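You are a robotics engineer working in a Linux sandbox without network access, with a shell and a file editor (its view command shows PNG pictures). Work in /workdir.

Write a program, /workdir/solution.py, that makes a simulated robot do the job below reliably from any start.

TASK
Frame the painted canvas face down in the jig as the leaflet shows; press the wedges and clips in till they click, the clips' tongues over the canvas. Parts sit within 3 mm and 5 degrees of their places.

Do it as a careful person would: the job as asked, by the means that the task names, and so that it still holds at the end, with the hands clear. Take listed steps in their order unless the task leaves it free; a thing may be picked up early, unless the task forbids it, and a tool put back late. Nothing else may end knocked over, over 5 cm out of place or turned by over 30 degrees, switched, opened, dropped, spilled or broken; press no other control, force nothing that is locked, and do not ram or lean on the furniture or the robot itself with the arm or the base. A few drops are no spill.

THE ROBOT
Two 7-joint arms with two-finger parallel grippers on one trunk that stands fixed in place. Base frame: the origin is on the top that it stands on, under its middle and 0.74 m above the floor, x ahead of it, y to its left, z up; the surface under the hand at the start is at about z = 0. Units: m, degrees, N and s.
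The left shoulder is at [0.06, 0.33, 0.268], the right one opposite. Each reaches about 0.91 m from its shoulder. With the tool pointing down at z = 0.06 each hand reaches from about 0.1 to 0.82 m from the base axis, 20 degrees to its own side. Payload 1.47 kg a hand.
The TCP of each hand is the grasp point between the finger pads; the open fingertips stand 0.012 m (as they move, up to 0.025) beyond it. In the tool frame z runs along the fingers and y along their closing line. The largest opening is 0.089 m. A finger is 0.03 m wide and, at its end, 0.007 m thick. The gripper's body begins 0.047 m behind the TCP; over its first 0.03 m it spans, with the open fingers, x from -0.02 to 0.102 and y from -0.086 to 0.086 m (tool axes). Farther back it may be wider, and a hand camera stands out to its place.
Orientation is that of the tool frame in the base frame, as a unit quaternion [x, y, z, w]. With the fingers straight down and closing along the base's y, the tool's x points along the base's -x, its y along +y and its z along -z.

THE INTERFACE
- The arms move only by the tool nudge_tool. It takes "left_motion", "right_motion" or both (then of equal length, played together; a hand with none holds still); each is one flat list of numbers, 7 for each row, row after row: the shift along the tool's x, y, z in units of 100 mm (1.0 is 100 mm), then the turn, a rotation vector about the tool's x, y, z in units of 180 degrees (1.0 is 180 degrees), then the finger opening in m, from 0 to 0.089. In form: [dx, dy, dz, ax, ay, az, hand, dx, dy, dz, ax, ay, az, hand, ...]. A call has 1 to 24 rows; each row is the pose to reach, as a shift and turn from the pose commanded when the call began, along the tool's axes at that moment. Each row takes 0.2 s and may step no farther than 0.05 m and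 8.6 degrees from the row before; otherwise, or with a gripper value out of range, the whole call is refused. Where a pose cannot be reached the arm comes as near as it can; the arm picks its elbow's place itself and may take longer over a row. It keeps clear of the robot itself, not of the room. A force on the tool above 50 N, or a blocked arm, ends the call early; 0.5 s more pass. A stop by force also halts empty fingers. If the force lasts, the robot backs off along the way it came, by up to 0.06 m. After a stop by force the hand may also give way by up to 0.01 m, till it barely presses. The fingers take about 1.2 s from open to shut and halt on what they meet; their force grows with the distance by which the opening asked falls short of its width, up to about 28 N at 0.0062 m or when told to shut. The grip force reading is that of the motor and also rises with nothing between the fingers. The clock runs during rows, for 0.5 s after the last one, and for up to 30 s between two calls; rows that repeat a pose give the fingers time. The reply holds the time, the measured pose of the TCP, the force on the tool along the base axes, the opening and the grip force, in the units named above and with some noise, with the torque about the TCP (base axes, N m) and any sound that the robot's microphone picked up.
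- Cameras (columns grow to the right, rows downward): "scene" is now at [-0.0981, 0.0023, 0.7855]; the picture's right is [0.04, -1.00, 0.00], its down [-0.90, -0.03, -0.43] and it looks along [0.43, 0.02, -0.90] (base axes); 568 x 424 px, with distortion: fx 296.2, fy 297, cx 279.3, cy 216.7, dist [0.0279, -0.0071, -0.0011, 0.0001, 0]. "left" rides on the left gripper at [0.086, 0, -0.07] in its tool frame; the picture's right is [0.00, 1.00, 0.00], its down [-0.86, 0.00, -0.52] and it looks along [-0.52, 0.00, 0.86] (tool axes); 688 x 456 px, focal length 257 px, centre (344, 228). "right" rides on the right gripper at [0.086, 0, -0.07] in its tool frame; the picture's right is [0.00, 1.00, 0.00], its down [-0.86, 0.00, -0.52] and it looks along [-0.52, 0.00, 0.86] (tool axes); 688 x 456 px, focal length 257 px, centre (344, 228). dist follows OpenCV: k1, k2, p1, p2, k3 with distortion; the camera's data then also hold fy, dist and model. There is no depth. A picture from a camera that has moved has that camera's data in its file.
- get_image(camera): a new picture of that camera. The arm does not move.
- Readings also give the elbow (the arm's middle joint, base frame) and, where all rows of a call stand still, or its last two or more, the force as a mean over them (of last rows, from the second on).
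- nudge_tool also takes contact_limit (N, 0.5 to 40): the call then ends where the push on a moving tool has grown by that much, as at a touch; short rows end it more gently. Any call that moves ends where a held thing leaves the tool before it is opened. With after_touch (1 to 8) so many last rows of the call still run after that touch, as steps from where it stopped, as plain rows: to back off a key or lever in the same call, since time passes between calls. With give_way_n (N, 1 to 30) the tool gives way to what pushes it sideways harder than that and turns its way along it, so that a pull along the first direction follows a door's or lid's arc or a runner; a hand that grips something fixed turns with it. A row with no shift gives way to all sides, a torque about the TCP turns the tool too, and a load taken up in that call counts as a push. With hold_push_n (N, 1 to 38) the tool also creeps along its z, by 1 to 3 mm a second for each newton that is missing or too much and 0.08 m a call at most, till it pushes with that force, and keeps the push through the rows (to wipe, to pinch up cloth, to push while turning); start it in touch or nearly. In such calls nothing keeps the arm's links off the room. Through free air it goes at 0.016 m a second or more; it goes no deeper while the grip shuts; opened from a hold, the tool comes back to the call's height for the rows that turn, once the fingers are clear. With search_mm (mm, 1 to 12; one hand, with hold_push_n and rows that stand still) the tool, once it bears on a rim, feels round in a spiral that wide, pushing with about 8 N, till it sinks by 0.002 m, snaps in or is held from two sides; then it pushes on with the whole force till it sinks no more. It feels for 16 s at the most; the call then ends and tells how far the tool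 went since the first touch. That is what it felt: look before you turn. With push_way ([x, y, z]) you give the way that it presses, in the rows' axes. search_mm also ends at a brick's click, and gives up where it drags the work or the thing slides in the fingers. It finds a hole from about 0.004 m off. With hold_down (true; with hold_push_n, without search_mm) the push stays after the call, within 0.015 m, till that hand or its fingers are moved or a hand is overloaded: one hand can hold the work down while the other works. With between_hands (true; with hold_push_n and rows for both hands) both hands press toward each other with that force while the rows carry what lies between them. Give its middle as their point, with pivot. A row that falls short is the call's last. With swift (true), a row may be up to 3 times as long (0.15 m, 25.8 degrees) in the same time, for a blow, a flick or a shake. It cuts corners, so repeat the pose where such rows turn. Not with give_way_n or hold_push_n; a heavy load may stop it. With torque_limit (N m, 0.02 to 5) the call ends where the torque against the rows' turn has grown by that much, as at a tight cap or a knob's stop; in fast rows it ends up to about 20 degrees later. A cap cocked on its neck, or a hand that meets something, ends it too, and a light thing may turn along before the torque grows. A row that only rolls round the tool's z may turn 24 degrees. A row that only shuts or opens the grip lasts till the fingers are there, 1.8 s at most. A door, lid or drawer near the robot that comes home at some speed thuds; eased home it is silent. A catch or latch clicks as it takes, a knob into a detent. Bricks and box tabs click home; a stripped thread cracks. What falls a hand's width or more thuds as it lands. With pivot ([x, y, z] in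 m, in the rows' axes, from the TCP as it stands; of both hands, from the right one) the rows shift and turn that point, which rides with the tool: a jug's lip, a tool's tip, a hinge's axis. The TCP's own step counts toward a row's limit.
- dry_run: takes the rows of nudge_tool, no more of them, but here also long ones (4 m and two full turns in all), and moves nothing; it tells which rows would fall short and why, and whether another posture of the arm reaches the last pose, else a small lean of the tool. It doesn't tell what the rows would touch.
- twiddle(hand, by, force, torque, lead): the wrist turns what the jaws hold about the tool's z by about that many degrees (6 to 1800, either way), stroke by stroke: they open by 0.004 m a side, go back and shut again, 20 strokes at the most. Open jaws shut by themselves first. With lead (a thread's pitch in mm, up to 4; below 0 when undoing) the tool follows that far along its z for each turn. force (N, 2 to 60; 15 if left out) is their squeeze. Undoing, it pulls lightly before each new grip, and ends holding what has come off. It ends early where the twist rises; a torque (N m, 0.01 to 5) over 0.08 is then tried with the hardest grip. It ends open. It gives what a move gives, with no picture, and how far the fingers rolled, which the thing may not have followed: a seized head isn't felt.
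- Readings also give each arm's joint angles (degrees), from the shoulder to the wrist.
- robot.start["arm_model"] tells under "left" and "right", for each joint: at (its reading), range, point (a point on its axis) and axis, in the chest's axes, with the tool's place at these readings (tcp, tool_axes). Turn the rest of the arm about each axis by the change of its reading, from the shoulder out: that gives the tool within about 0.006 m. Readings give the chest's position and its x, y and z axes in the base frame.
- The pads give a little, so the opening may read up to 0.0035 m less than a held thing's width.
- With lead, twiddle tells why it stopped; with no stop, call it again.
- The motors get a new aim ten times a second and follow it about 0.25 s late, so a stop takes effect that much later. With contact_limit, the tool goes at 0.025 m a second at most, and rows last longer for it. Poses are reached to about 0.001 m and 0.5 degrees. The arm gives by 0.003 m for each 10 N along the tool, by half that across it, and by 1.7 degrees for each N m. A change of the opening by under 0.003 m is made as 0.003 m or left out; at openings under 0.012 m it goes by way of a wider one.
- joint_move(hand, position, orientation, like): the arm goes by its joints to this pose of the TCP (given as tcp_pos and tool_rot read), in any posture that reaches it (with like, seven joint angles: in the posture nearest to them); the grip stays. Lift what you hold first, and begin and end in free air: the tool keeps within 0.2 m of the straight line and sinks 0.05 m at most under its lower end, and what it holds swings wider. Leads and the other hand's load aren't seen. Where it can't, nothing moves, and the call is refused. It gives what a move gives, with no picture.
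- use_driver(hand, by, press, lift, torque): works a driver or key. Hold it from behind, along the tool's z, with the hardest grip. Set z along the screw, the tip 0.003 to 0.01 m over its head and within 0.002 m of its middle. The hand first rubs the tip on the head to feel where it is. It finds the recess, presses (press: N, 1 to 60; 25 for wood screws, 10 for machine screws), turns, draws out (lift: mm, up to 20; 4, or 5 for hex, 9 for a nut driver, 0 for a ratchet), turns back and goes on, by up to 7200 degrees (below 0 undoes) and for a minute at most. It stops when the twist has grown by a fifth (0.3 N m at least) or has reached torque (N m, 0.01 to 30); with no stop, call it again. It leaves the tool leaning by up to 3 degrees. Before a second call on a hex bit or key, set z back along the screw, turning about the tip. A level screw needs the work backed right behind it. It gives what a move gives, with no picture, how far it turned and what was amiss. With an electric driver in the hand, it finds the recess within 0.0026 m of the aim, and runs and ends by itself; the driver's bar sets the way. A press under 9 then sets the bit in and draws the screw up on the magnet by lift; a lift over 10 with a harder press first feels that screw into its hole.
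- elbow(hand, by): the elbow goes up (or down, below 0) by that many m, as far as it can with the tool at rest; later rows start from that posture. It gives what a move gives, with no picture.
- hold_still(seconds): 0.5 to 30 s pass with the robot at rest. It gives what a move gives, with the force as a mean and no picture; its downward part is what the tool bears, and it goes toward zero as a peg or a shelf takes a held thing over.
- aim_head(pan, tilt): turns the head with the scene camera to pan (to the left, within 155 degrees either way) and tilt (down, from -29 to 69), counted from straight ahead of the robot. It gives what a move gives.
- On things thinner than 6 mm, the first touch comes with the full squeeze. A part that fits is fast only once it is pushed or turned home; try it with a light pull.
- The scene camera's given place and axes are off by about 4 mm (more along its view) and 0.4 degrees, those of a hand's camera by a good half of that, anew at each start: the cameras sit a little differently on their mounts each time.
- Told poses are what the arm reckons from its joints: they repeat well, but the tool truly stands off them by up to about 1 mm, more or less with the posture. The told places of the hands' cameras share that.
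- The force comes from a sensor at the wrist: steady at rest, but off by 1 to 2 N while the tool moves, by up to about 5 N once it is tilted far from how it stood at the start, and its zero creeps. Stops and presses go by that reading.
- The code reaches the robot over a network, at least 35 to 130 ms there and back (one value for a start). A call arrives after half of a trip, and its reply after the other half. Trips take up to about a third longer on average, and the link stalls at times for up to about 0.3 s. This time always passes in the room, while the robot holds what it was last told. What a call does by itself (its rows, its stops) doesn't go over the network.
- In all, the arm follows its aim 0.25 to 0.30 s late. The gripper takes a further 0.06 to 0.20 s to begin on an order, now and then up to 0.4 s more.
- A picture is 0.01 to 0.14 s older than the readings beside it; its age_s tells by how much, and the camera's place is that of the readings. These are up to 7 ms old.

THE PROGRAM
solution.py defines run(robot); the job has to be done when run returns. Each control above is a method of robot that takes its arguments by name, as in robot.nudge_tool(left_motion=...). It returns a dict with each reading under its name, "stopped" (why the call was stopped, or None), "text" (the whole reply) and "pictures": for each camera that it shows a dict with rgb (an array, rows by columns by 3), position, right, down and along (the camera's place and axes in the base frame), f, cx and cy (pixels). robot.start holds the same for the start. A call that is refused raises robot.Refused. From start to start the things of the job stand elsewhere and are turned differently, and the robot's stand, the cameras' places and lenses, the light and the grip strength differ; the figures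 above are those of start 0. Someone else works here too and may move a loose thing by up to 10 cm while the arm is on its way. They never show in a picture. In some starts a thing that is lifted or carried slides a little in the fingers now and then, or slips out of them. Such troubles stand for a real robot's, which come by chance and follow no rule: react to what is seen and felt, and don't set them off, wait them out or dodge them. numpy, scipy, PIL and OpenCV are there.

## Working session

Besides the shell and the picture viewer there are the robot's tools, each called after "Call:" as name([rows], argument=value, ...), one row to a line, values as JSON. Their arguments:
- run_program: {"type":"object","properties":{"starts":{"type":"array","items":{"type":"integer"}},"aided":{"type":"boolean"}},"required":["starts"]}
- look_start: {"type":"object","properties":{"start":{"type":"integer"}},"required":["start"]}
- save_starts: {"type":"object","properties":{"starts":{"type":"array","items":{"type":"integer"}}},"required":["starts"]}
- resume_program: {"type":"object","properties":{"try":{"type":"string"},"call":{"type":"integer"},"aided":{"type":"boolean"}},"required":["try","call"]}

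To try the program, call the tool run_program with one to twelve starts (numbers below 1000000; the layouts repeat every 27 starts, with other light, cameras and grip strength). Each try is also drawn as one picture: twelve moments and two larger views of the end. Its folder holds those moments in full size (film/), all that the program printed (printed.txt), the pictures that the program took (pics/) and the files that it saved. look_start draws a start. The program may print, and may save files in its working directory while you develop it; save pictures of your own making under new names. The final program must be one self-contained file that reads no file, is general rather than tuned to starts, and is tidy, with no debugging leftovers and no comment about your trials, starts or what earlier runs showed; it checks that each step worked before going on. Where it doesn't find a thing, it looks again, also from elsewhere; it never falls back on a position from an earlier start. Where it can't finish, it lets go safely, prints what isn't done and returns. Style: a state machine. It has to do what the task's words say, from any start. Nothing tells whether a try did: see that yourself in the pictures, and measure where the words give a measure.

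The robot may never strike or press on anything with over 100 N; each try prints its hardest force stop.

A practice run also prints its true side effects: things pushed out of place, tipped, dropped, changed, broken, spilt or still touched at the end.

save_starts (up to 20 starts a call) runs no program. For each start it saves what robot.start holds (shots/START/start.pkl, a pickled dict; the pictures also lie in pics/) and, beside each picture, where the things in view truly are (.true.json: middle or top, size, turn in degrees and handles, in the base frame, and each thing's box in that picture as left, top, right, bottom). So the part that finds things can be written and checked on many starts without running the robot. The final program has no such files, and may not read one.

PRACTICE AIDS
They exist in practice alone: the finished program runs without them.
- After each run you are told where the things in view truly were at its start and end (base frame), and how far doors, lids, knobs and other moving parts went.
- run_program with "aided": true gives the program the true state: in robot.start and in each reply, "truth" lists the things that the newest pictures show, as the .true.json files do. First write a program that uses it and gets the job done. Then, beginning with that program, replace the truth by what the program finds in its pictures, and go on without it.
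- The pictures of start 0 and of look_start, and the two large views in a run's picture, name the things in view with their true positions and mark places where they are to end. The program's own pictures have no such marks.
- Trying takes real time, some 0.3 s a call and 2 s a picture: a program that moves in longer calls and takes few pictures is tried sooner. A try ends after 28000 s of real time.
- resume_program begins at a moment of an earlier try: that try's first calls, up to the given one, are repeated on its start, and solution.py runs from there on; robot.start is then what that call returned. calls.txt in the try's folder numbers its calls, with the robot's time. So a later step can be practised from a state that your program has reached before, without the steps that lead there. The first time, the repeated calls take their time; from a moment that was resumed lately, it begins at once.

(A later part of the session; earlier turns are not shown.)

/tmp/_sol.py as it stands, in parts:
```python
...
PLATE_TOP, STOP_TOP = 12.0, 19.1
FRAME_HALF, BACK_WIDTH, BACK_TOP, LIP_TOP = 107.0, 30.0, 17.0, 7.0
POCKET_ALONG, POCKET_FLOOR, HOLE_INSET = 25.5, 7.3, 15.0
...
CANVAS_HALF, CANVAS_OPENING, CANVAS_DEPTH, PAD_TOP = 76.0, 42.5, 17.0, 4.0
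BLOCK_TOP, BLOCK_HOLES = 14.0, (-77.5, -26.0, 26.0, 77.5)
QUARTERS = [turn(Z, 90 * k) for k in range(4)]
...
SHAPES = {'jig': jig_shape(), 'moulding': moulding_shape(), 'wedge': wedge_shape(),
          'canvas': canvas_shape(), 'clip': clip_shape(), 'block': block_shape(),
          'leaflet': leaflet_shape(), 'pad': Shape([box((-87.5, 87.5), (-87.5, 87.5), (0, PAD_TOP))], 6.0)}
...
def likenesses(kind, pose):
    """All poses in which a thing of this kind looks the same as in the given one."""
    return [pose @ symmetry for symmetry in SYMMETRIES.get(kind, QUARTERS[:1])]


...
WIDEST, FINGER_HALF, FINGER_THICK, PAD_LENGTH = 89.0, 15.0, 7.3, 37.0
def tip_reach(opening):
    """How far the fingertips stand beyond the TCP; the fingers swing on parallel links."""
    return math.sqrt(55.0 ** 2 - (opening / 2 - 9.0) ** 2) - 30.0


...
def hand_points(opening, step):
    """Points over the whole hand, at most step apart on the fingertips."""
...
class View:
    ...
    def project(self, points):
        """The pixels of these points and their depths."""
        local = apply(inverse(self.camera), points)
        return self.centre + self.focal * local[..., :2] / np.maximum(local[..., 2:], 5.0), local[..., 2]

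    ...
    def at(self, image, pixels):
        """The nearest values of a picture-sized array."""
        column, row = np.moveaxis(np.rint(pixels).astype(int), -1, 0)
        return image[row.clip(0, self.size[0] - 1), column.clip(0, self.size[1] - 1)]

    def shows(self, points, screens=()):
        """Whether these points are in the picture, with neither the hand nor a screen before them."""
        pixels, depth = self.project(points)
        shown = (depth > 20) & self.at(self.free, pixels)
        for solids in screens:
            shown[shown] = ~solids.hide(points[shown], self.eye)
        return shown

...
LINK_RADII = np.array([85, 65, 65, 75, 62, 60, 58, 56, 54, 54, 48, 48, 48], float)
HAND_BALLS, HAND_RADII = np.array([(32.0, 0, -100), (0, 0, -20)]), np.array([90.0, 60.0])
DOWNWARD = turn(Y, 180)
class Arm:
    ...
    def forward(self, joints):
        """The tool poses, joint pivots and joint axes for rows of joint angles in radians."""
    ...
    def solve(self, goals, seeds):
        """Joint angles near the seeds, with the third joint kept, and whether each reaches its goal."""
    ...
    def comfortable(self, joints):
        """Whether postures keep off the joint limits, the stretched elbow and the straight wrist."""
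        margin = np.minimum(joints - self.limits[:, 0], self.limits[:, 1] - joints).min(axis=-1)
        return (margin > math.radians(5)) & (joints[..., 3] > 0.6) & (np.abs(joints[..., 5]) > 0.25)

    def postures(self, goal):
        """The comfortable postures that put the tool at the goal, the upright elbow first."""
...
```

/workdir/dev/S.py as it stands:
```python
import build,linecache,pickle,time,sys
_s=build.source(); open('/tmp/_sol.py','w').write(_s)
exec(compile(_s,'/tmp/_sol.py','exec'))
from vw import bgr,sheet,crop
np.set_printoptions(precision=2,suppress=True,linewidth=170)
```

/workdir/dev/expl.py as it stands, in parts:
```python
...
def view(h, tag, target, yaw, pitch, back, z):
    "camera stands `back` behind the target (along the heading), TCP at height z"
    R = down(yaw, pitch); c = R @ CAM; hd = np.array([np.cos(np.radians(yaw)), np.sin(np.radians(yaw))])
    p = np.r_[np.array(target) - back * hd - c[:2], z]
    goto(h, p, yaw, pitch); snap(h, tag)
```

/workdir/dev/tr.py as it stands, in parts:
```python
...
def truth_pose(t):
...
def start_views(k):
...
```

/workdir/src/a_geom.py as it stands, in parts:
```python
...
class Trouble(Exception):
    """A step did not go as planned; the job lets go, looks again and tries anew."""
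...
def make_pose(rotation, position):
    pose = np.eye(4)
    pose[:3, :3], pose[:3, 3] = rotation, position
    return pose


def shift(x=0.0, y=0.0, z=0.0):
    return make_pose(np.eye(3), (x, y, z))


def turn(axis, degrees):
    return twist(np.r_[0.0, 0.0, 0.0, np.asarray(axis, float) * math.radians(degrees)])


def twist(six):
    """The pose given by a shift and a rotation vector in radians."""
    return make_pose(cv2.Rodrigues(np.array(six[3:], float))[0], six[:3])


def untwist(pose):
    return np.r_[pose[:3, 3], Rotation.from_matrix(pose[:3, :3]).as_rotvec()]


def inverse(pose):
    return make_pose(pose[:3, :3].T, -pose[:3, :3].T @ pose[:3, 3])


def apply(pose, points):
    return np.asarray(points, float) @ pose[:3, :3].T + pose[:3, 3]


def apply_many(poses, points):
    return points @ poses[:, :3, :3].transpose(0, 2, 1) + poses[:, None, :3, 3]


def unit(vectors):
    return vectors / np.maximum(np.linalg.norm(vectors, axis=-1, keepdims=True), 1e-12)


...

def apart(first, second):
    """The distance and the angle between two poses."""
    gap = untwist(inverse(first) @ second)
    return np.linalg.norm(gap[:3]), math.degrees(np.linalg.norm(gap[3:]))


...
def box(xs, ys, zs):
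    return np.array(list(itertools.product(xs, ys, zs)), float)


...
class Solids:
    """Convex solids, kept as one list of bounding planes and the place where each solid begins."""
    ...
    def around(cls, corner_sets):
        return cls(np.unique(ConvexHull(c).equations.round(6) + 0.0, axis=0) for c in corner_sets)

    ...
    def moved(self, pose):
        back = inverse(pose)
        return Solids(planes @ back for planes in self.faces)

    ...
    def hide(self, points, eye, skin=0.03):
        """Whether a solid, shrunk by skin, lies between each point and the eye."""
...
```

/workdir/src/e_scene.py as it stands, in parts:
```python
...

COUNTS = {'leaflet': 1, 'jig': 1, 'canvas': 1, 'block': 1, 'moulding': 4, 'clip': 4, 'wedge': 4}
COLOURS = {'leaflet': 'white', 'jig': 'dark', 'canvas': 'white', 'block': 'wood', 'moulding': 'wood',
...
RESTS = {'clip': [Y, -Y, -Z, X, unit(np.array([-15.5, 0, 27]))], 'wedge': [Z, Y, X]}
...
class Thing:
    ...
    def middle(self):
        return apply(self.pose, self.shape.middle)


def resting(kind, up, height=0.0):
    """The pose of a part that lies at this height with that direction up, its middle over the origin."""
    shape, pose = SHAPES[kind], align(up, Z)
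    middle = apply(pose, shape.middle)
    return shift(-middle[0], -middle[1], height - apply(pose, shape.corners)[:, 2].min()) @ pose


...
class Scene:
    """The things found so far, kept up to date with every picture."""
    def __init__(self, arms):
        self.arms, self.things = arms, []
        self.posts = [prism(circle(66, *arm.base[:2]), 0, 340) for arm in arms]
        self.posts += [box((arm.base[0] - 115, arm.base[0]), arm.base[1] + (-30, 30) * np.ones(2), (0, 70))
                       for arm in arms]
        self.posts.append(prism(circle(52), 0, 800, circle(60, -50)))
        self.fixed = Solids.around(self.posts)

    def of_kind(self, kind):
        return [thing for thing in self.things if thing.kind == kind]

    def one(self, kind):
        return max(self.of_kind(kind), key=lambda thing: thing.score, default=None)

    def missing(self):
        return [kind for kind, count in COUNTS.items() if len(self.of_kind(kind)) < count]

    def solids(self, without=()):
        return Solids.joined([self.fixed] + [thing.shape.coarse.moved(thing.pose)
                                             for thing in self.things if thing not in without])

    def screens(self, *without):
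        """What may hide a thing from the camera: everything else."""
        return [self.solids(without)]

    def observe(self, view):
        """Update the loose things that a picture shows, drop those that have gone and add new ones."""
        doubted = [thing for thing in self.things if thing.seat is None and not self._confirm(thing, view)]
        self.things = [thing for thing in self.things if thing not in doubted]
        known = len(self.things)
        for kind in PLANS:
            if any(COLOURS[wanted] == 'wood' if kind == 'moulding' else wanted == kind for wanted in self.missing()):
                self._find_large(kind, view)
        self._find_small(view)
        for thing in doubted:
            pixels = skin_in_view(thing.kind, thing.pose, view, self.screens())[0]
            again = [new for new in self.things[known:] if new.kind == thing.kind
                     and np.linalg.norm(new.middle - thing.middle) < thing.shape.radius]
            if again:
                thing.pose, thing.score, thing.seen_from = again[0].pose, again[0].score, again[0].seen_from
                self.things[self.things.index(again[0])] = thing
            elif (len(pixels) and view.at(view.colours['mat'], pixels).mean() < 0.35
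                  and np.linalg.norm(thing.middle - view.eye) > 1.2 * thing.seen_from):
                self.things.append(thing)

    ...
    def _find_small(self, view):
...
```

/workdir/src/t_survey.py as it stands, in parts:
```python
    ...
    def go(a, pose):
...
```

View /workdir/pics/m1.png

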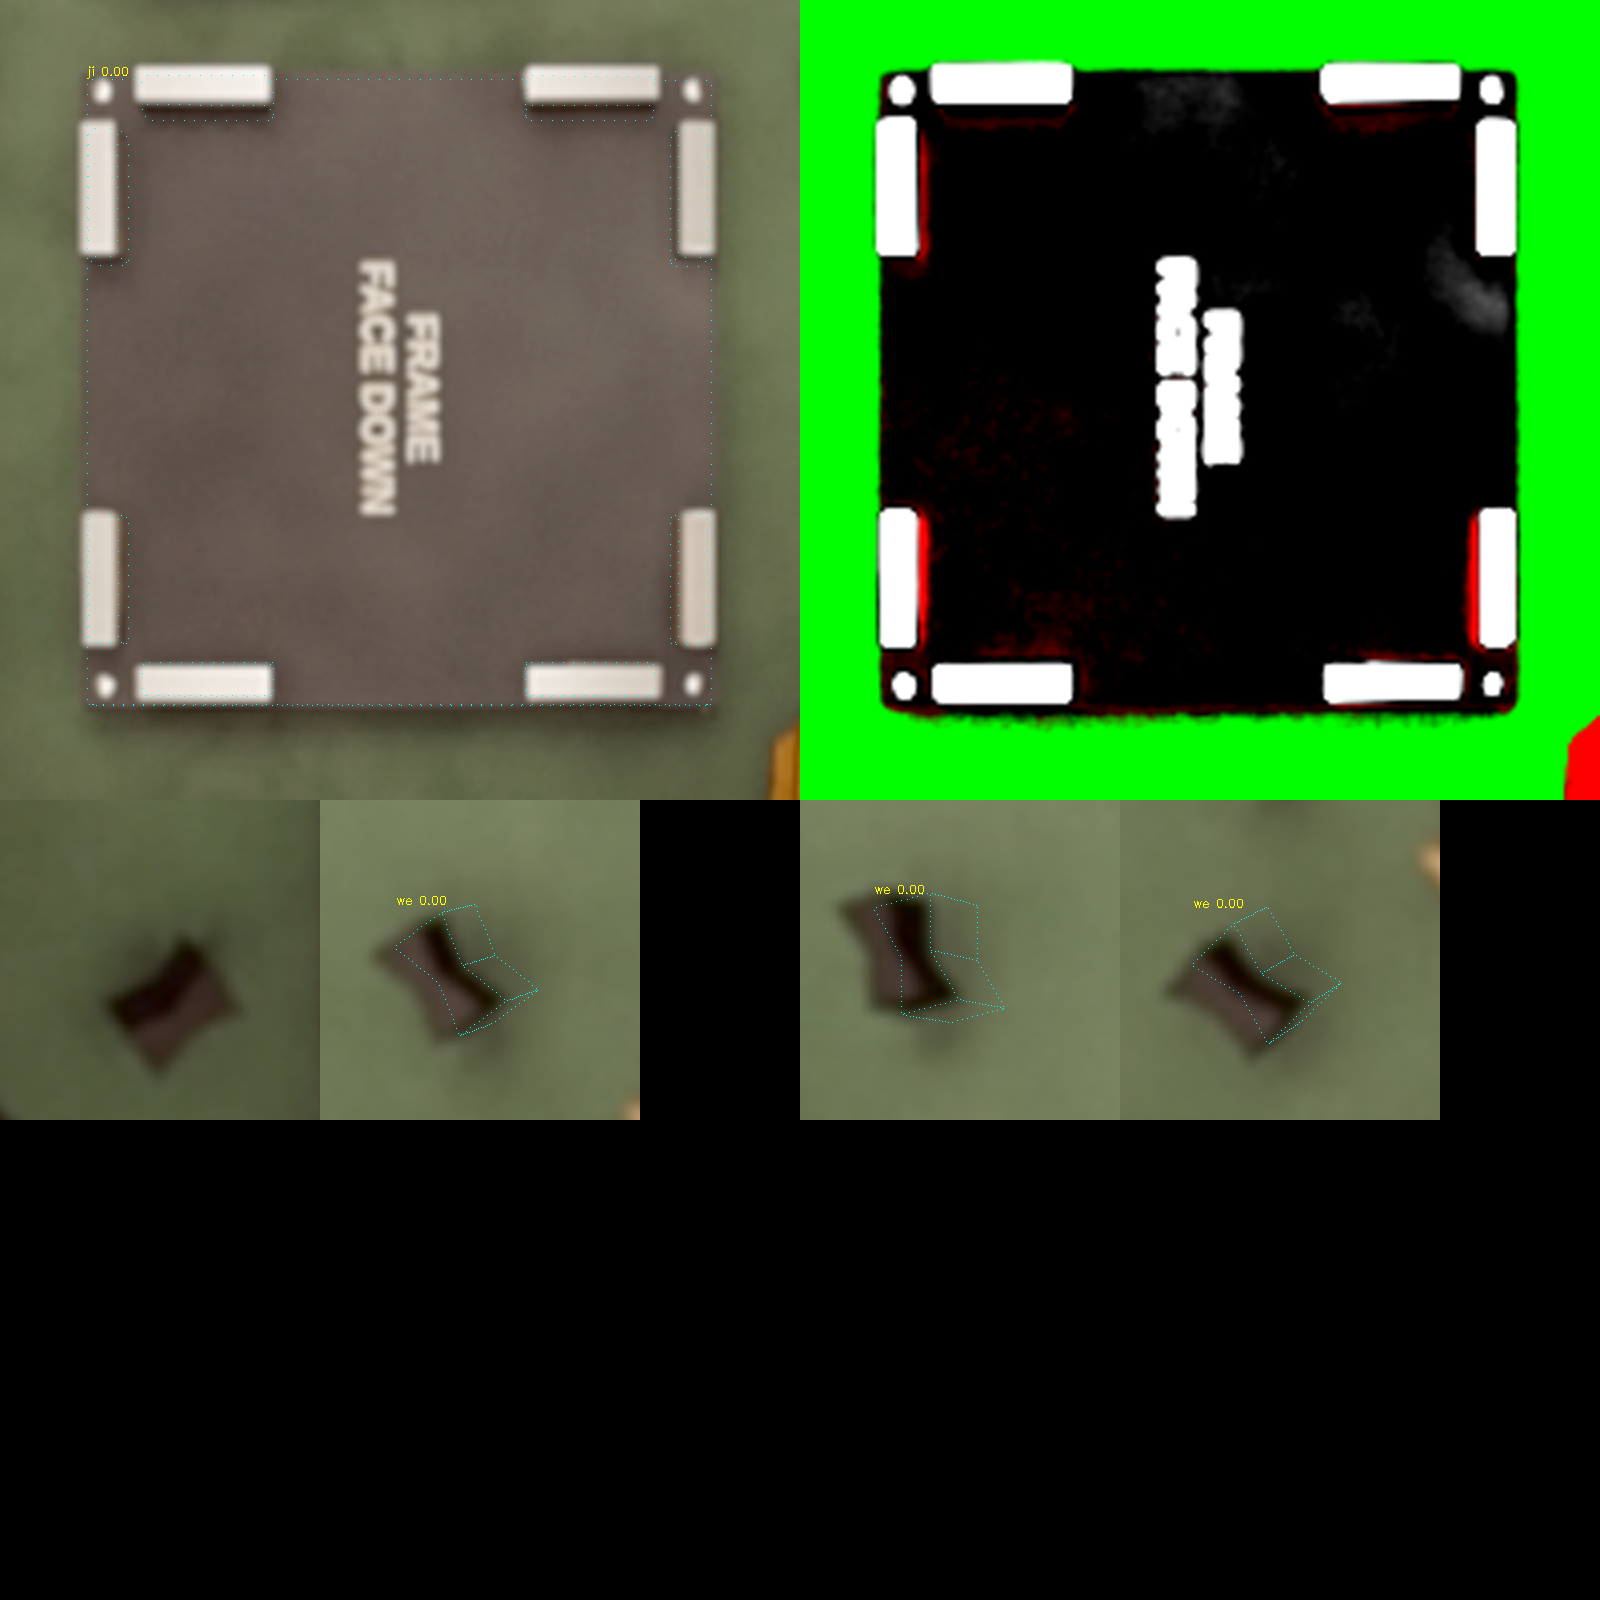

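```bash
cd /workdir/src && cat > f_plan.py <<'EOF'
# ------------------------------------------------------------------ planning

HOVER = 48.0            # how far above a grip or a seat the hand stops to look
ELBOW_ROOM = 9.0        # how much wider than a part the fingers open around it
TRAVEL_MARGIN = 9.0
LEANS = (0, 15, -15, 25, -25, 35, -35)
ROLL_LEANS = (20, 13, 27, 34, 45, 56, 63, 70)


@dataclass(eq=False)
class Pinch:
    """Two opposite faces of a part that the pads can close on, and the patches that they must cover."""
    axis: np.ndarray
    centre: np.ndarray
    width: float
    patches: list
    cost: float = 0.0


def patch(xs, ys, zs):
    return box(*[np.linspace(values[0], values[-1], 12 if len(values) > 1 else 1) for values in (xs, ys, zs)])


PINCHES = {
    'moulding': [Pinch(Y, np.array([x, 15, 12]), BACK_WIDTH, [patch((x - 13, x + 13), (15,), (9, 17))], abs(x) / 15)
                 for x in (0, -22, 22)],
    'canvas': [Pinch(q[:3, 0], apply(q, (59.25, 0, 12)), CANVAS_HALF - CANVAS_OPENING,
                     [apply(q, patch((59.25,), (-13, 13), (11, 17)))]) for q in QUARTERS],
    'wedge': [Pinch(Y, 7.5 * Z, 11.6, [patch((x,), (0,), (0, 15)) for x in (-10.8, 10.8)]),
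              Pinch(X, 7.5 * Z, 21.7, [patch((0,), (-5.8, 5.8), (0, 15))], 1.0)],
    'clip': [Pinch(Y, 6 * Z, 16.0, [patch((-8, 8), (0,), (0, 12))]),
             Pinch(X, np.array([10, 0, 7]), 36.0, [patch((10,), (-8, 8), zs) for zs in ((0, 12), (7.5, 10.4))], 0.5)],
}
# In a part's own frame: the height of whatever surrounds it in its seat, and how low fingers may go.
SEAT_RIM = {'moulding': LIP_TOP, 'canvas': BACK_TOP - LIP_TOP, 'wedge': BACK_TOP - POCKET_FLOOR, 'clip': 0.0}
SEAT_FLOORS = {'moulding': (8.4,), 'canvas': (11.0,), 'wedge': (8.0, 5.5), 'clip': (1.2, -3.0)}


@dataclass(eq=False)
class Grip:
    """The tool's pose in a part's frame while it holds the part."""
    pose: np.ndarray
    width: float
    short: float        # how far above its seat the part is when the fingertips reach the seat's rim
    cost: float


@dataclass(eq=False)
class Move:
    """One pick and place: where the part goes, and the arm's postures above both ends."""
    thing: Thing
    arm: Arm
    grip: Grip
    target: np.ndarray
    seat: tuple
    pick: np.ndarray
    place: np.ndarray
    cost: float


def pad_place(pinch, rotation, floors):
    """Where the TCP goes so that the pads cover most of a pinch but keep above each (up, height)."""
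    across, along, tip = rotation[:, 0], rotation[:, 2], tip_reach(pinch.width)
    offsets = box(np.arange(-16, 16.1, 0.5), np.arange(-8, 14, 0.25))
    tips = pinch.centre + offsets @ np.array([across, along])
    cover = np.ones(len(tips))
    for points in pinch.patches:
        local = (points - pinch.centre) @ np.c_[across, along]
        inside = (np.abs(local[:, 0] - offsets[:, :1]) < FINGER_HALF - 1) & (local[:, 1] < offsets[:, 1:] - 0.5)
        cover = np.minimum(cover, inside.mean(axis=1))
    for up, height in floors:
        cover[tips @ up - FINGER_HALF * abs(across @ up) < height] = 0
    best = np.argmax(cover - 0.002 * np.abs(offsets[:, 0]) + 0.002 * np.minimum(offsets[:, 1], 8))
    return tips[best] - tip * along, cover[best]


def grips_between(kind, up_now, up_next, seated):
    """The ways to hold a part that has one direction up when it is taken and another when it is put."""
    corners, grips = SHAPES[kind].corners, []
    for pinch in PINCHES[kind]:
        if max(abs(pinch.axis @ up_now), abs(pinch.axis @ up_next)) > 0.4:
            continue
        start, end = (unit(up - (up @ pinch.axis) * pinch.axis) for up in (up_now, up_next))
        roll = math.degrees(math.atan2(np.cross(start, end) @ pinch.axis, start @ end))
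        if abs(roll) > 100:
            continue
        leans = [roll / 2 + lean for lean in LEANS] if abs(roll) < 50 else np.sign(roll) * np.array(ROLL_LEANS)
        for (rank, lean), floor in itertools.product(enumerate(leans), SEAT_FLOORS[kind] if seated else [None]):
            along = -apply(turn(pinch.axis, lean), start)
            rotation = np.c_[np.cross(pinch.axis, along), pinch.axis, along]
            floors = [(up, (corners @ up).min() + 1.2) for up in (start, end) if kind != 'clip' or up[2] < 0.95]
            floors += [(Z, SEAT_FLOORS[kind][0])] * (kind == 'moulding' or kind == 'clip' and start[2] > 0.95)
            position, cover = pad_place(pinch, rotation, floors + [(Z, floor)] * seated)
            lowest = position[2] + tip_reach(pinch.width) * along[2] - FINGER_HALF * abs(rotation[2, 0])
            short = max(0.0, SEAT_RIM[kind] + 0.5 - lowest) * seated
            if cover > 0.3:
                cost = pinch.cost + 0.7 * ((rank + 1) // 2) + 6 * max(0, 0.45 - cover) + 0.3 * short
                grips += [Grip(make_pose(rotation, position) @ half, pinch.width, short, cost) for half in QUARTERS[::2]]
    return grips


class Planner:
    """Finds grips, postures and paths that keep the arms and their loads clear of everything."""

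    def __init__(self, scene):
        self.scene, self.grips, self.sites, self.banned = scene, {}, {}, []

    def link_room(self, arm, balls, solids):
        """How far the links keep from the bench, the things, the other arm and their own shoulder."""
        radii = np.r_[LINK_RADII, HAND_RADII]
        other = next(each for each in self.scene.arms if each is not arm)
        links = balls[:, 3:len(LINK_RADII)]
        room = (np.minimum(solids.distance(links), links[..., 2]) - LINK_RADII[3:]).min(axis=1)
        between = np.linalg.norm(balls[:, 1:, None] - other.balls(other.joints[None])[1][0], axis=3)
        own = np.linalg.norm(balls[:, 8:, None] - balls[:, None, :2], axis=3)
        return np.min([room, (between - radii[1:, None] - radii).min(axis=(1, 2)) - 10,
                       (own - radii[8:, None] - radii[:2]).min(axis=(1, 2))], axis=0)

    def site(self, arm, tool, width, without=(), hover=HOVER):
        """The cost and posture for coming straight down to a tool pose, or None where the arm can't."""
        key = (arm.name, tool.round(2).tobytes(), width, tuple(without), hover)
        if key not in self.sites:
            self.sites[key] = self._site(arm, tool, width, without, hover)
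        return self.sites[key]

    def _site(self, arm, tool, width, without, hover):
        if np.linalg.norm(tool[:2, 3] - arm.base[:2]) > 900 or any(
                name == arm.name and max(apart(tool, pose)) < 8 for name, pose in self.banned):
            return None
        points = apply(tool, np.concatenate([hand_points(width + gap, 3.5) for gap in {0, ELBOW_ROOM * (width > 0)}]))
        points = points + np.array([0, 10, hover])[:, None, None] * Z
        near = [thing for thing in self.scene.things if thing not in without
                and np.linalg.norm(thing.middle - tool[:3, 3]) < thing.shape.radius + 230]
        firm = [thing for thing in near if thing.seat or thing.kind == 'jig' or self.scene.carries(thing, tool)]
        if points[..., 2].min() < 0.5 or any(thing.distance(points) < 0.2 for thing in firm):
            return None
        room = min([self.scene.fixed.distance(points).min() - 6]
                   + [thing.distance(points) - 4 * (thing.kind == 'leaflet') for thing in near if thing not in firm])
        low = arm.postures(tool) if room > 1.5 else []
        if not len(low):
            return None
        high, reached = arm.solve(shift(z=hover) @ tool, low)
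        solids = self.scene.solids(without)
        links = np.minimum(*(self.link_room(arm, arm.balls(joints)[1], solids) for joints in (low, high)))
        costs = (np.abs(low[:, 2]) + 0.15 * np.maximum(12 - links, 0) + 0.35 * max(7 - room, 0)
                 + 3 * np.maximum(np.abs(low[:, 3] - 2.0) - 0.85, 0) + 3 * np.maximum(np.abs(low[:, 6]) - 2.7, 0))
        costs[~(reached & arm.comfortable(high) & (links > 0))] = np.inf
        return (costs.min(), high[costs.argmin()]) if np.isfinite(costs.min()) else None

    def forget(self):
        self.sites = {}

    def moves(self, thing, pose, targets):
        """Every workable move of a part from a pose to one of the (target, seat, cost), the likeliest first."""
        trials = []
        for target, seat, cost in targets:
            key = (thing.kind, tuple(pose[2, :3].round(2)), tuple(target[2, :3].round(2)), seat is not None)
            if key not in self.grips:
                self.grips[key] = grips_between(thing.kind, pose[2, :3], target[2, :3], seat is not None)
            for grip, arm in itertools.product(self.grips[key], self.scene.arms):
                reach = [np.linalg.norm(apply(p @ grip.pose, (0, 0, -250))[:2] - arm.base[:2]) for p in (pose, target)]
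                strain = sum(max(abs(r - 450) - 170, 0) for r in reach) / 50
                if max(reach) < 800:
                    trials.append((cost + grip.cost, strain, arm, grip, target, seat))
        for cost, _, arm, grip, target, seat in sorted(trials, key=lambda trial: trial[0] + trial[1]):
            pick = self.site(arm, pose @ grip.pose, grip.width, [thing])
            place = pick and self.site(arm, shift(z=grip.short) @ target @ grip.pose, grip.width, [thing])
            if place:
                travel = np.abs(pick[1] - place[1]).max() / 8
                yield Move(thing, arm, grip, target, seat, pick[1], place[1], cost + pick[0] + place[0] + travel)

    def chain(self, thing, pose, seats, length):
        """The first of so many moves that bring a part from a pose into one of the seats, and their cost."""
        if length == 1:
            moves = itertools.islice(self.moves(thing, pose, seats), 12)
            return min(moves, key=lambda move: move.cost, default=None)
        if not any(self.site(arm, pose @ grip.pose, grip.width, [thing]) for arm in self.scene.arms
                   for grip in self.any_grips(thing.kind, pose)):
            return None
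        found, tried = [], []
        for move in self.moves(thing, pose, self.scene.stations(thing, pose, length - 1)):
            if any(move.target is target for target in tried):
                continue
            tried.append(move.target)
            rest = self.chain(thing, move.target, seats, length - 1)
            if rest:
                move.cost += rest.cost + 1
                found.append(move)
            if len(found) >= (4 if length == 2 else 1) or len(tried) >= (30 if length == 2 else 8):
                break
        return min(found, key=lambda move: move.cost, default=None)

    def any_grips(self, kind, pose):
        key = (kind, tuple(pose[2, :3].round(2)))
        if key not in self.grips:
            self.grips[key] = grips_between(kind, pose[2, :3], pose[2, :3], False)
        return self.grips[key]

    def viewpoint(self, arm, spot, distances, avoid=()):
        """A posture from which the arm's camera sees a spot, from another side than the eyes to avoid."""
        solids, trials = self.scene.solids(), []
        for (rank, distance), slant, heading in itertools.product(enumerate(distances), (20, 0, 35), range(0, 360, 30)):
            camera = (shift(*spot) @ turn(Z, heading) @ turn(X, 180 - slant) @ shift(z=-distance) @ turn(X, -11))
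            tool = camera @ inverse(arm.mount)
            nearest = min([np.linalg.norm(camera[:3, 3] - eye) for eye in avoid], default=distance)
            wrist = np.linalg.norm(apply(tool, (0, 0, -250))[:2] - arm.base[:2])
            if wrist < 800 and not solids.hide((spot + 12 * Z)[None], camera[:3, 3])[0]:
                trials.append((rank + abs(slant - 20) / 25 + apart(tool, arm.pose)[1] / 150
                               + max(abs(wrist - 450) - 170, 0) / 60 + 4 * max(1 - 2 * nearest / distance, 0), tool))
        for _, tool in sorted(trials, key=lambda trial: trial[0])[:70]:
            site = self._site(arm, tool, arm.asked, (), 0.0)
            if site and site[0] < 2.2 and self.room(arm, site[1][None], self.outline(arm), solids)[0] > TRAVEL_MARGIN:
                return site[1], tool
        return None

    @staticmethod
    def outline(arm, load=None):
        """Points over the hand and over the (shape, pose in the tool frame) that it carries."""
        points = [hand_points(max(arm.width, 0), 8)]
        if load:
            points += [apply(load[1], each[::len(each) // 150 + 1]) for each in (load[0].points, load[0].skin)]
        return np.concatenate(points)

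    def room(self, arm, joints, outline, solids):
        poses, balls = arm.balls(joints)
        points = apply_many(poses, outline)
        return np.minimum(np.minimum(solids.distance(points), points[..., 2]).min(axis=1),
                          self.link_room(arm, balls, solids) + TRAVEL_MARGIN)

    def path(self, arm, goal, outline, without=(), low=False):
        """Postures that lead to the goal, each reached from the last by turning all joints evenly."""
        solids, start = self.scene.solids(without), arm.joints
        end_rooms = self.room(arm, np.array([start, goal]), outline, solids)
        shares = np.linspace(0, 1, 5)[:, None]
        seeds = start + shares * (goal - start)
        poses = arm.forward(seeds)[0]
        poses[:, 2, 3] = poses[0, 2, 3] + shares[:, 0] * (poses[-1, 2, 3] - poses[0, 2, 3])
        detours = [shift(x, 0, z) for x in (0, -70, -150, 70) for z in (0, 30, 90, 200, 330)]
        vias, reached = arm.solve(np.concatenate([d @ poses for d in detours]), np.tile(seeds, (len(detours), 1)))
        vias = vias[reached & arm.comfortable(vias)]
        nodes = np.r_[[start, goal], vias]
        places = arm.forward(nodes)[0][:, :3, 3]
        level = max(places[0, 2], places[1, 2])
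        sound = {0: True, 1: True}

        def length(a, b):
            return (np.abs(nodes[a] - nodes[b]).max() + np.linalg.norm(places[a] - places[b]) / 400 + 0.5
                    + max(places[b, 2] - level, 0) / (25 if low else 300))

        def is_free(a, b):
            if b not in sound:
                sound[b] = self.room(arm, nodes[[b]], outline, solids)[0] > TRAVEL_MARGIN
            if not sound[b]:
                return False
            count = int(np.abs(nodes[a] - nodes[b]).max() / 0.1 + np.linalg.norm(places[a] - places[b]) / 25) + 3
            shares = np.linspace(0, 1, count)
            joints = nodes[a] + shares[:, None] * (nodes[b] - nodes[a])
            way = arm.forward(joints)[0][:, :3, 3]
            stray = way - places[a] - shares[:, None] * (places[b] - places[a])
            if (np.linalg.norm(stray, axis=1).max() > 140 or way[:, 2].min() < way[[0, -1], 2].min() - 30
                    or low and stray[:, 2].max() > 25):
                return False
            margin = np.full(count, TRAVEL_MARGIN)
            for end, index in ((a, 0), (b, -1)):
                if end < 2:
                    margin = np.minimum(margin, end_rooms[end] - 1 + np.linalg.norm(way - way[index], axis=1) / 8)
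            return (self.room(arm, joints, outline, solids) > margin).all()

        queue, came_from, checks = [(0.0, 0.0, 0, 0)], {}, 0
        while queue and checks < 1500:
            _, cost, node, before = heapq.heappop(queue)
            checks += node not in came_from
            if node in came_from or node and not is_free(before, node):
                continue
            came_from[node] = before
            if node == 1:
                route = [1]
                while came_from[route[-1]]:
                    route.append(came_from[route[-1]])
                return nodes[route[::-1]]
            for other in set(range(1, len(nodes))) - set(came_from):
                total = cost + length(node, other)
                heapq.heappush(queue, (total + (length(other, 1) if other > 1 else 0), total, other, node))
        raise Trouble(f'no clear path for the {arm.name} arm')


EOF
python3 - <<'EOF'
s=open('e_scene.py').read()
s=s.replace('''        return apply(self.pose, self.shape.middle)

''','''        return apply(self.pose, self.shape.middle)

    def distance(self, points):
        return self.shape.coarse.moved(self.pose).distance(points).min()

''',1)
s=s.replace('''        self.fixed = Solids.around(self.posts)
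''','''        self.fixed = Solids.around(self.posts)
        self.cells = box(np.arange(-60, 760, 20), np.arange(-900, 901, 20), (0,))
        self.on_mat = np.zeros(len(self.cells), bool)
''')
s=s.replace('''    def solids(self, without=()):''','''    def seated(self, seat):
        return next((thing for thing in self.things if thing.seat == seat), None)

    def seat_pose(self, seat):
        """Where a part belongs. Seats are (kind, number), and ('block', hole) holds a clip for a while."""
        kind, number = seat
        if kind == 'block':
            return self.one('block').pose @ shift(BLOCK_HOLES[number], 0, BLOCK_TOP)
        if kind == 'moulding':
            return self.one('jig').pose @ QUARTERS[number] @ shift(0, -FRAME_HALF - 0.1, PLATE_TOP)
        sides = [self.seated(('moulding', k)).pose for k in range(4)]
        if kind == 'clip':
            return sides[number] @ shift(0, HOLE_INSET, BACK_TOP) @ turn(Z, 90)
        if kind == 'wedge':
            inset = POCKET_ALONG / 2 ** 0.5
            return mean_pose([sides[number] @ shift(FRAME_HALF - inset, inset, POCKET_FLOOR) @ turn(Z, 45),
                              sides[(number + 1) % 4] @ shift(inset - FRAME_HALF, inset, POCKET_FLOOR) @ turn(Z, -45)])
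        return mean_pose([side @ shift(0, FRAME_HALF, LIP_TOP) @ quarter.T for side, quarter in zip(sides, QUARTERS)])

    def open_seats(self, kind):
        """The (pose, seat, cost) of every way to put a part of this kind into an empty seat."""
        seats = [(kind, number) for number in range(COUNTS[kind]) if not self.seated((kind, number))]
        return [(pose, seat, 0.0) for seat in seats for pose in likenesses(kind, self.seat_pose(seat))]

    def stations(self, thing, pose, moves_left):
        """The (pose, seat, cost) of places where a part can be put down to be gripped anew."""
        kind, shape, places = thing.kind, thing.shape, []
        if kind == 'clip' and self.one('block') and pose[2, 2] < 0.95:
            for hole in range(len(BLOCK_HOLES)):
                seat = self.seat_pose(('block', hole))
                if all(other is thing or other.kind == 'block' or other.distance(seat[None, :3, 3] + 6 * Z) > 32
                       for other in self.things):
                    places += [(seat @ turn(Z, heading), ('block', hole), 0.0) for heading in range(0, 360, 30)]
        ups = [up for up in RESTS.get(kind, [Z])[:4] if kind != 'clip' or moves_left > 1]
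        ups = [up for up in ups if moves_left > 1 or up[2] > 0.95]
        for rank, spot in enumerate(self.free_spots(thing, shape.radius + 30) if ups else []):
            places += [(shift(*spot) @ turn(Z, heading) @ resting(kind, up), None, 2 + 0.3 * rank)
                       for up in ups for heading in range(0, 360, 45)]
        return places

    def free_spots(self, thing, radius):
        """A few spots of bare mat, well apart and within easy reach, the handiest for both arms first."""
        bare = self.on_mat & (self.solids([thing]).distance(self.cells + 2 * Z) > 0)
        grid = bare.reshape(len(np.unique(self.cells[:, 0])), -1).astype(np.uint8)
        room = 20 * cv2.distanceTransform(np.pad(grid, 1), cv2.DIST_L2, 5)[1:-1, 1:-1].ravel() - 10
        strains = [np.maximum(np.abs(np.linalg.norm(self.cells - arm.base, axis=1) - 450) - 160, 0) for arm in self.arms]
        costs = np.sum(strains, axis=0) + np.linalg.norm(self.cells - self.one('jig').middle, axis=1) / 5
        costs[(room < radius) | (self.solids([thing]).distance(self.cells + 2 * Z) < 0.7 * radius)] = np.inf
        spots = []
        while len(spots) < 5 and np.isfinite(costs.min()):
            spots.append(self.cells[costs.argmin()])
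            costs[np.linalg.norm(self.cells - spots[-1], axis=1) < 120] = np.inf
        return spots

    @staticmethod
    def carries(thing, tool):
        """Whether the hand works on top of this thing, so that it may come very close to it."""
        return thing.kind == 'block' and thing.distance(apply(tool, [(0, 0, 25)])) < 18 and tool[2, 3] > BLOCK_TOP + 12

    def solids(self, without=()):''')
s=s.replace('''        self._find_small(view)
''','''        self._find_small(view)
        shown = view.shows(self.cells, self.screens()) & (np.linalg.norm(self.cells - view.eye, axis=1) < 650)
        self.on_mat[shown] = view.at(view.colours['mat'], view.project(self.cells[shown])[0]) > 0.5
''')
open('e_scene.py','w').write(s)
s=open('a_geom.py').read()
s=s.replace('''def apart(first, second):''','''def mean_pose(poses):
    """The mean of poses that lie close together."""
    return poses[0] @ twist(np.mean([untwist(inverse(poses[0]) @ pose) for pose in poses], axis=0))


def apart(first, second):''')
open('a_geom.py','w').write(s)
EOF
cd ../dev; cat > p1.py <<'EOF'
from tr import *
def layout(k):
    vs,T=start_views(k);arms=[v.arm for v in vs];sc=Scene(arms);rng=np.random.default_rng(k)
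    for t in T:
        kk,P=truth_pose(t)
        if kk=='clip': P=shift(P[0,3],P[1,3])@turn(Z,rng.uniform(0,360))@resting('clip',Y*rng.choice([-1,1]))
        if kk in SHAPES: sc.things.append(Thing(kk,P,1,seat='bench' if kk=='pad' else None))
    b=sc.one('block').pose[:3,3];sc.things.append(Thing('jig',shift(b[0]-45,b[1]-420),1))
    sc.on_mat=(sc.cells[:,0]<700)&(sc.cells[:,1]<b[1]+230)&(sc.cells[:,1]>b[1]-1050)
    for a in arms:
        a.joints=a.postures(shift(300, a.side * 620, 330) @ turn(Z, 180 + a.side * 50) @ DOWNWARD)[0];a.pose=a.forward(a.joints[None])[0][0]
    return sc
if __name__=='__main__':
  for k in map(int,sys.argv[1:]):
    sc=layout(k);pl=Planner(sc);print('==',k,sc.one('jig').middle,sc.missing());t0=time.time()
    park={a:a.joints for a in sc.arms}
    for kind in ('moulding','wedge','canvas','clip'):
        for _ in range(20):
            loose=[t for t in sc.of_kind(kind) if not t.seat or t.seat[0]=='block']
            if not loose or (kind!='moulding' and len([t for t in sc.of_kind('moulding') if t.seat])<4): break
            t=time.time();pl.forget();m=None
            for n in (1,2,3,4):
                ms=[]
                for th in loose:
                    ms+=filter(None,[pl.chain(th,th.pose,sc.open_seats(kind),n)])
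                    if ms: break
                if ms: m=ms[0];break
            if not m: print('STUCK',kind,[t.middle for t in loose],round(time.time()-t,1));break
            t1=time.time();a=m.arm;a.width=m.grip.width
            try:
                p1=pl.path(a,m.pick,pl.outline(a));a.joints=m.pick
                p2=pl.path(a,m.place,pl.outline(a,(m.thing.shape,inverse(m.grip.pose))),[m.thing],True)
            except Trouble as e: print(e);p1=p2=[]
            a.joints=park[a]
            lean=[round(math.degrees(math.acos(-(p@m.grip.pose)[2,2]))) for p in (m.thing.pose,m.target)]
            print(kind[:4],m.thing.middle.round(),'n',n,a.name[0],m.seat or m.target[:2,3].round(),'w',m.grip.width,'lean',lean,'short %.1f cost %.1f'%(m.grip.short,m.cost),'q3',np.degrees([m.pick[2],m.place[2]]).round(),'hops',len(p1),len(p2),'t %.1f %.1f'%(t1-t,time.time()-t1))
            m.thing.pose,m.thing.seat=m.target,m.seat
    print('total',round(time.time()-t0))
EOF
python3 p1.py 1 22
```

```text
== 1 [ 305.   -100.      9.55] []Traceback (most recent call last):
  File "/workdir/dev/p1.py", line 25, in <module>
    ms+=filter(None,[pl.chain(th,th.pose,sc.open_seats(kind),n)])
                     ~~~~~~~~^^^^^^^^^^^^^^^^^^^^^^^^^^^^^^^^^^
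  File "/tmp/_sol.py", line 1155, in chain
    return min(moves, key=lambda move: move.cost, default=None)
  File "/tmp/_sol.py", line 1138, in moves
    self.grips[key] = grips_between(thing.kind, pose[2, :3], target[2, :3], seat is not None)
                      ~~~~~~~~~~~~~^^^^^^^^^^^^^^^^^^^^^^^^^^^^^^^^^^^^^^^^^^^^^^^^^^^^^^^^^^
  File "/tmp/_sol.py", line 1072, in grips_between
    position, cover = pad_place(pinch, rotation, floors + [(Z, floor)] * seated)
                      ~~~~~~~~~^^^^^^^^^^^^^^^^^^^^^^^^^^^^^^^^^^^^^^^^^^^^^^^^^
  File "/tmp/_sol.py", line 1043, in pad_place
    offsets = box(np.arange(-16, 16.1, 0.5), np.arange(-8, 14, 0.25))
TypeError: box() missing 1 required positional argument: 'zs'
```

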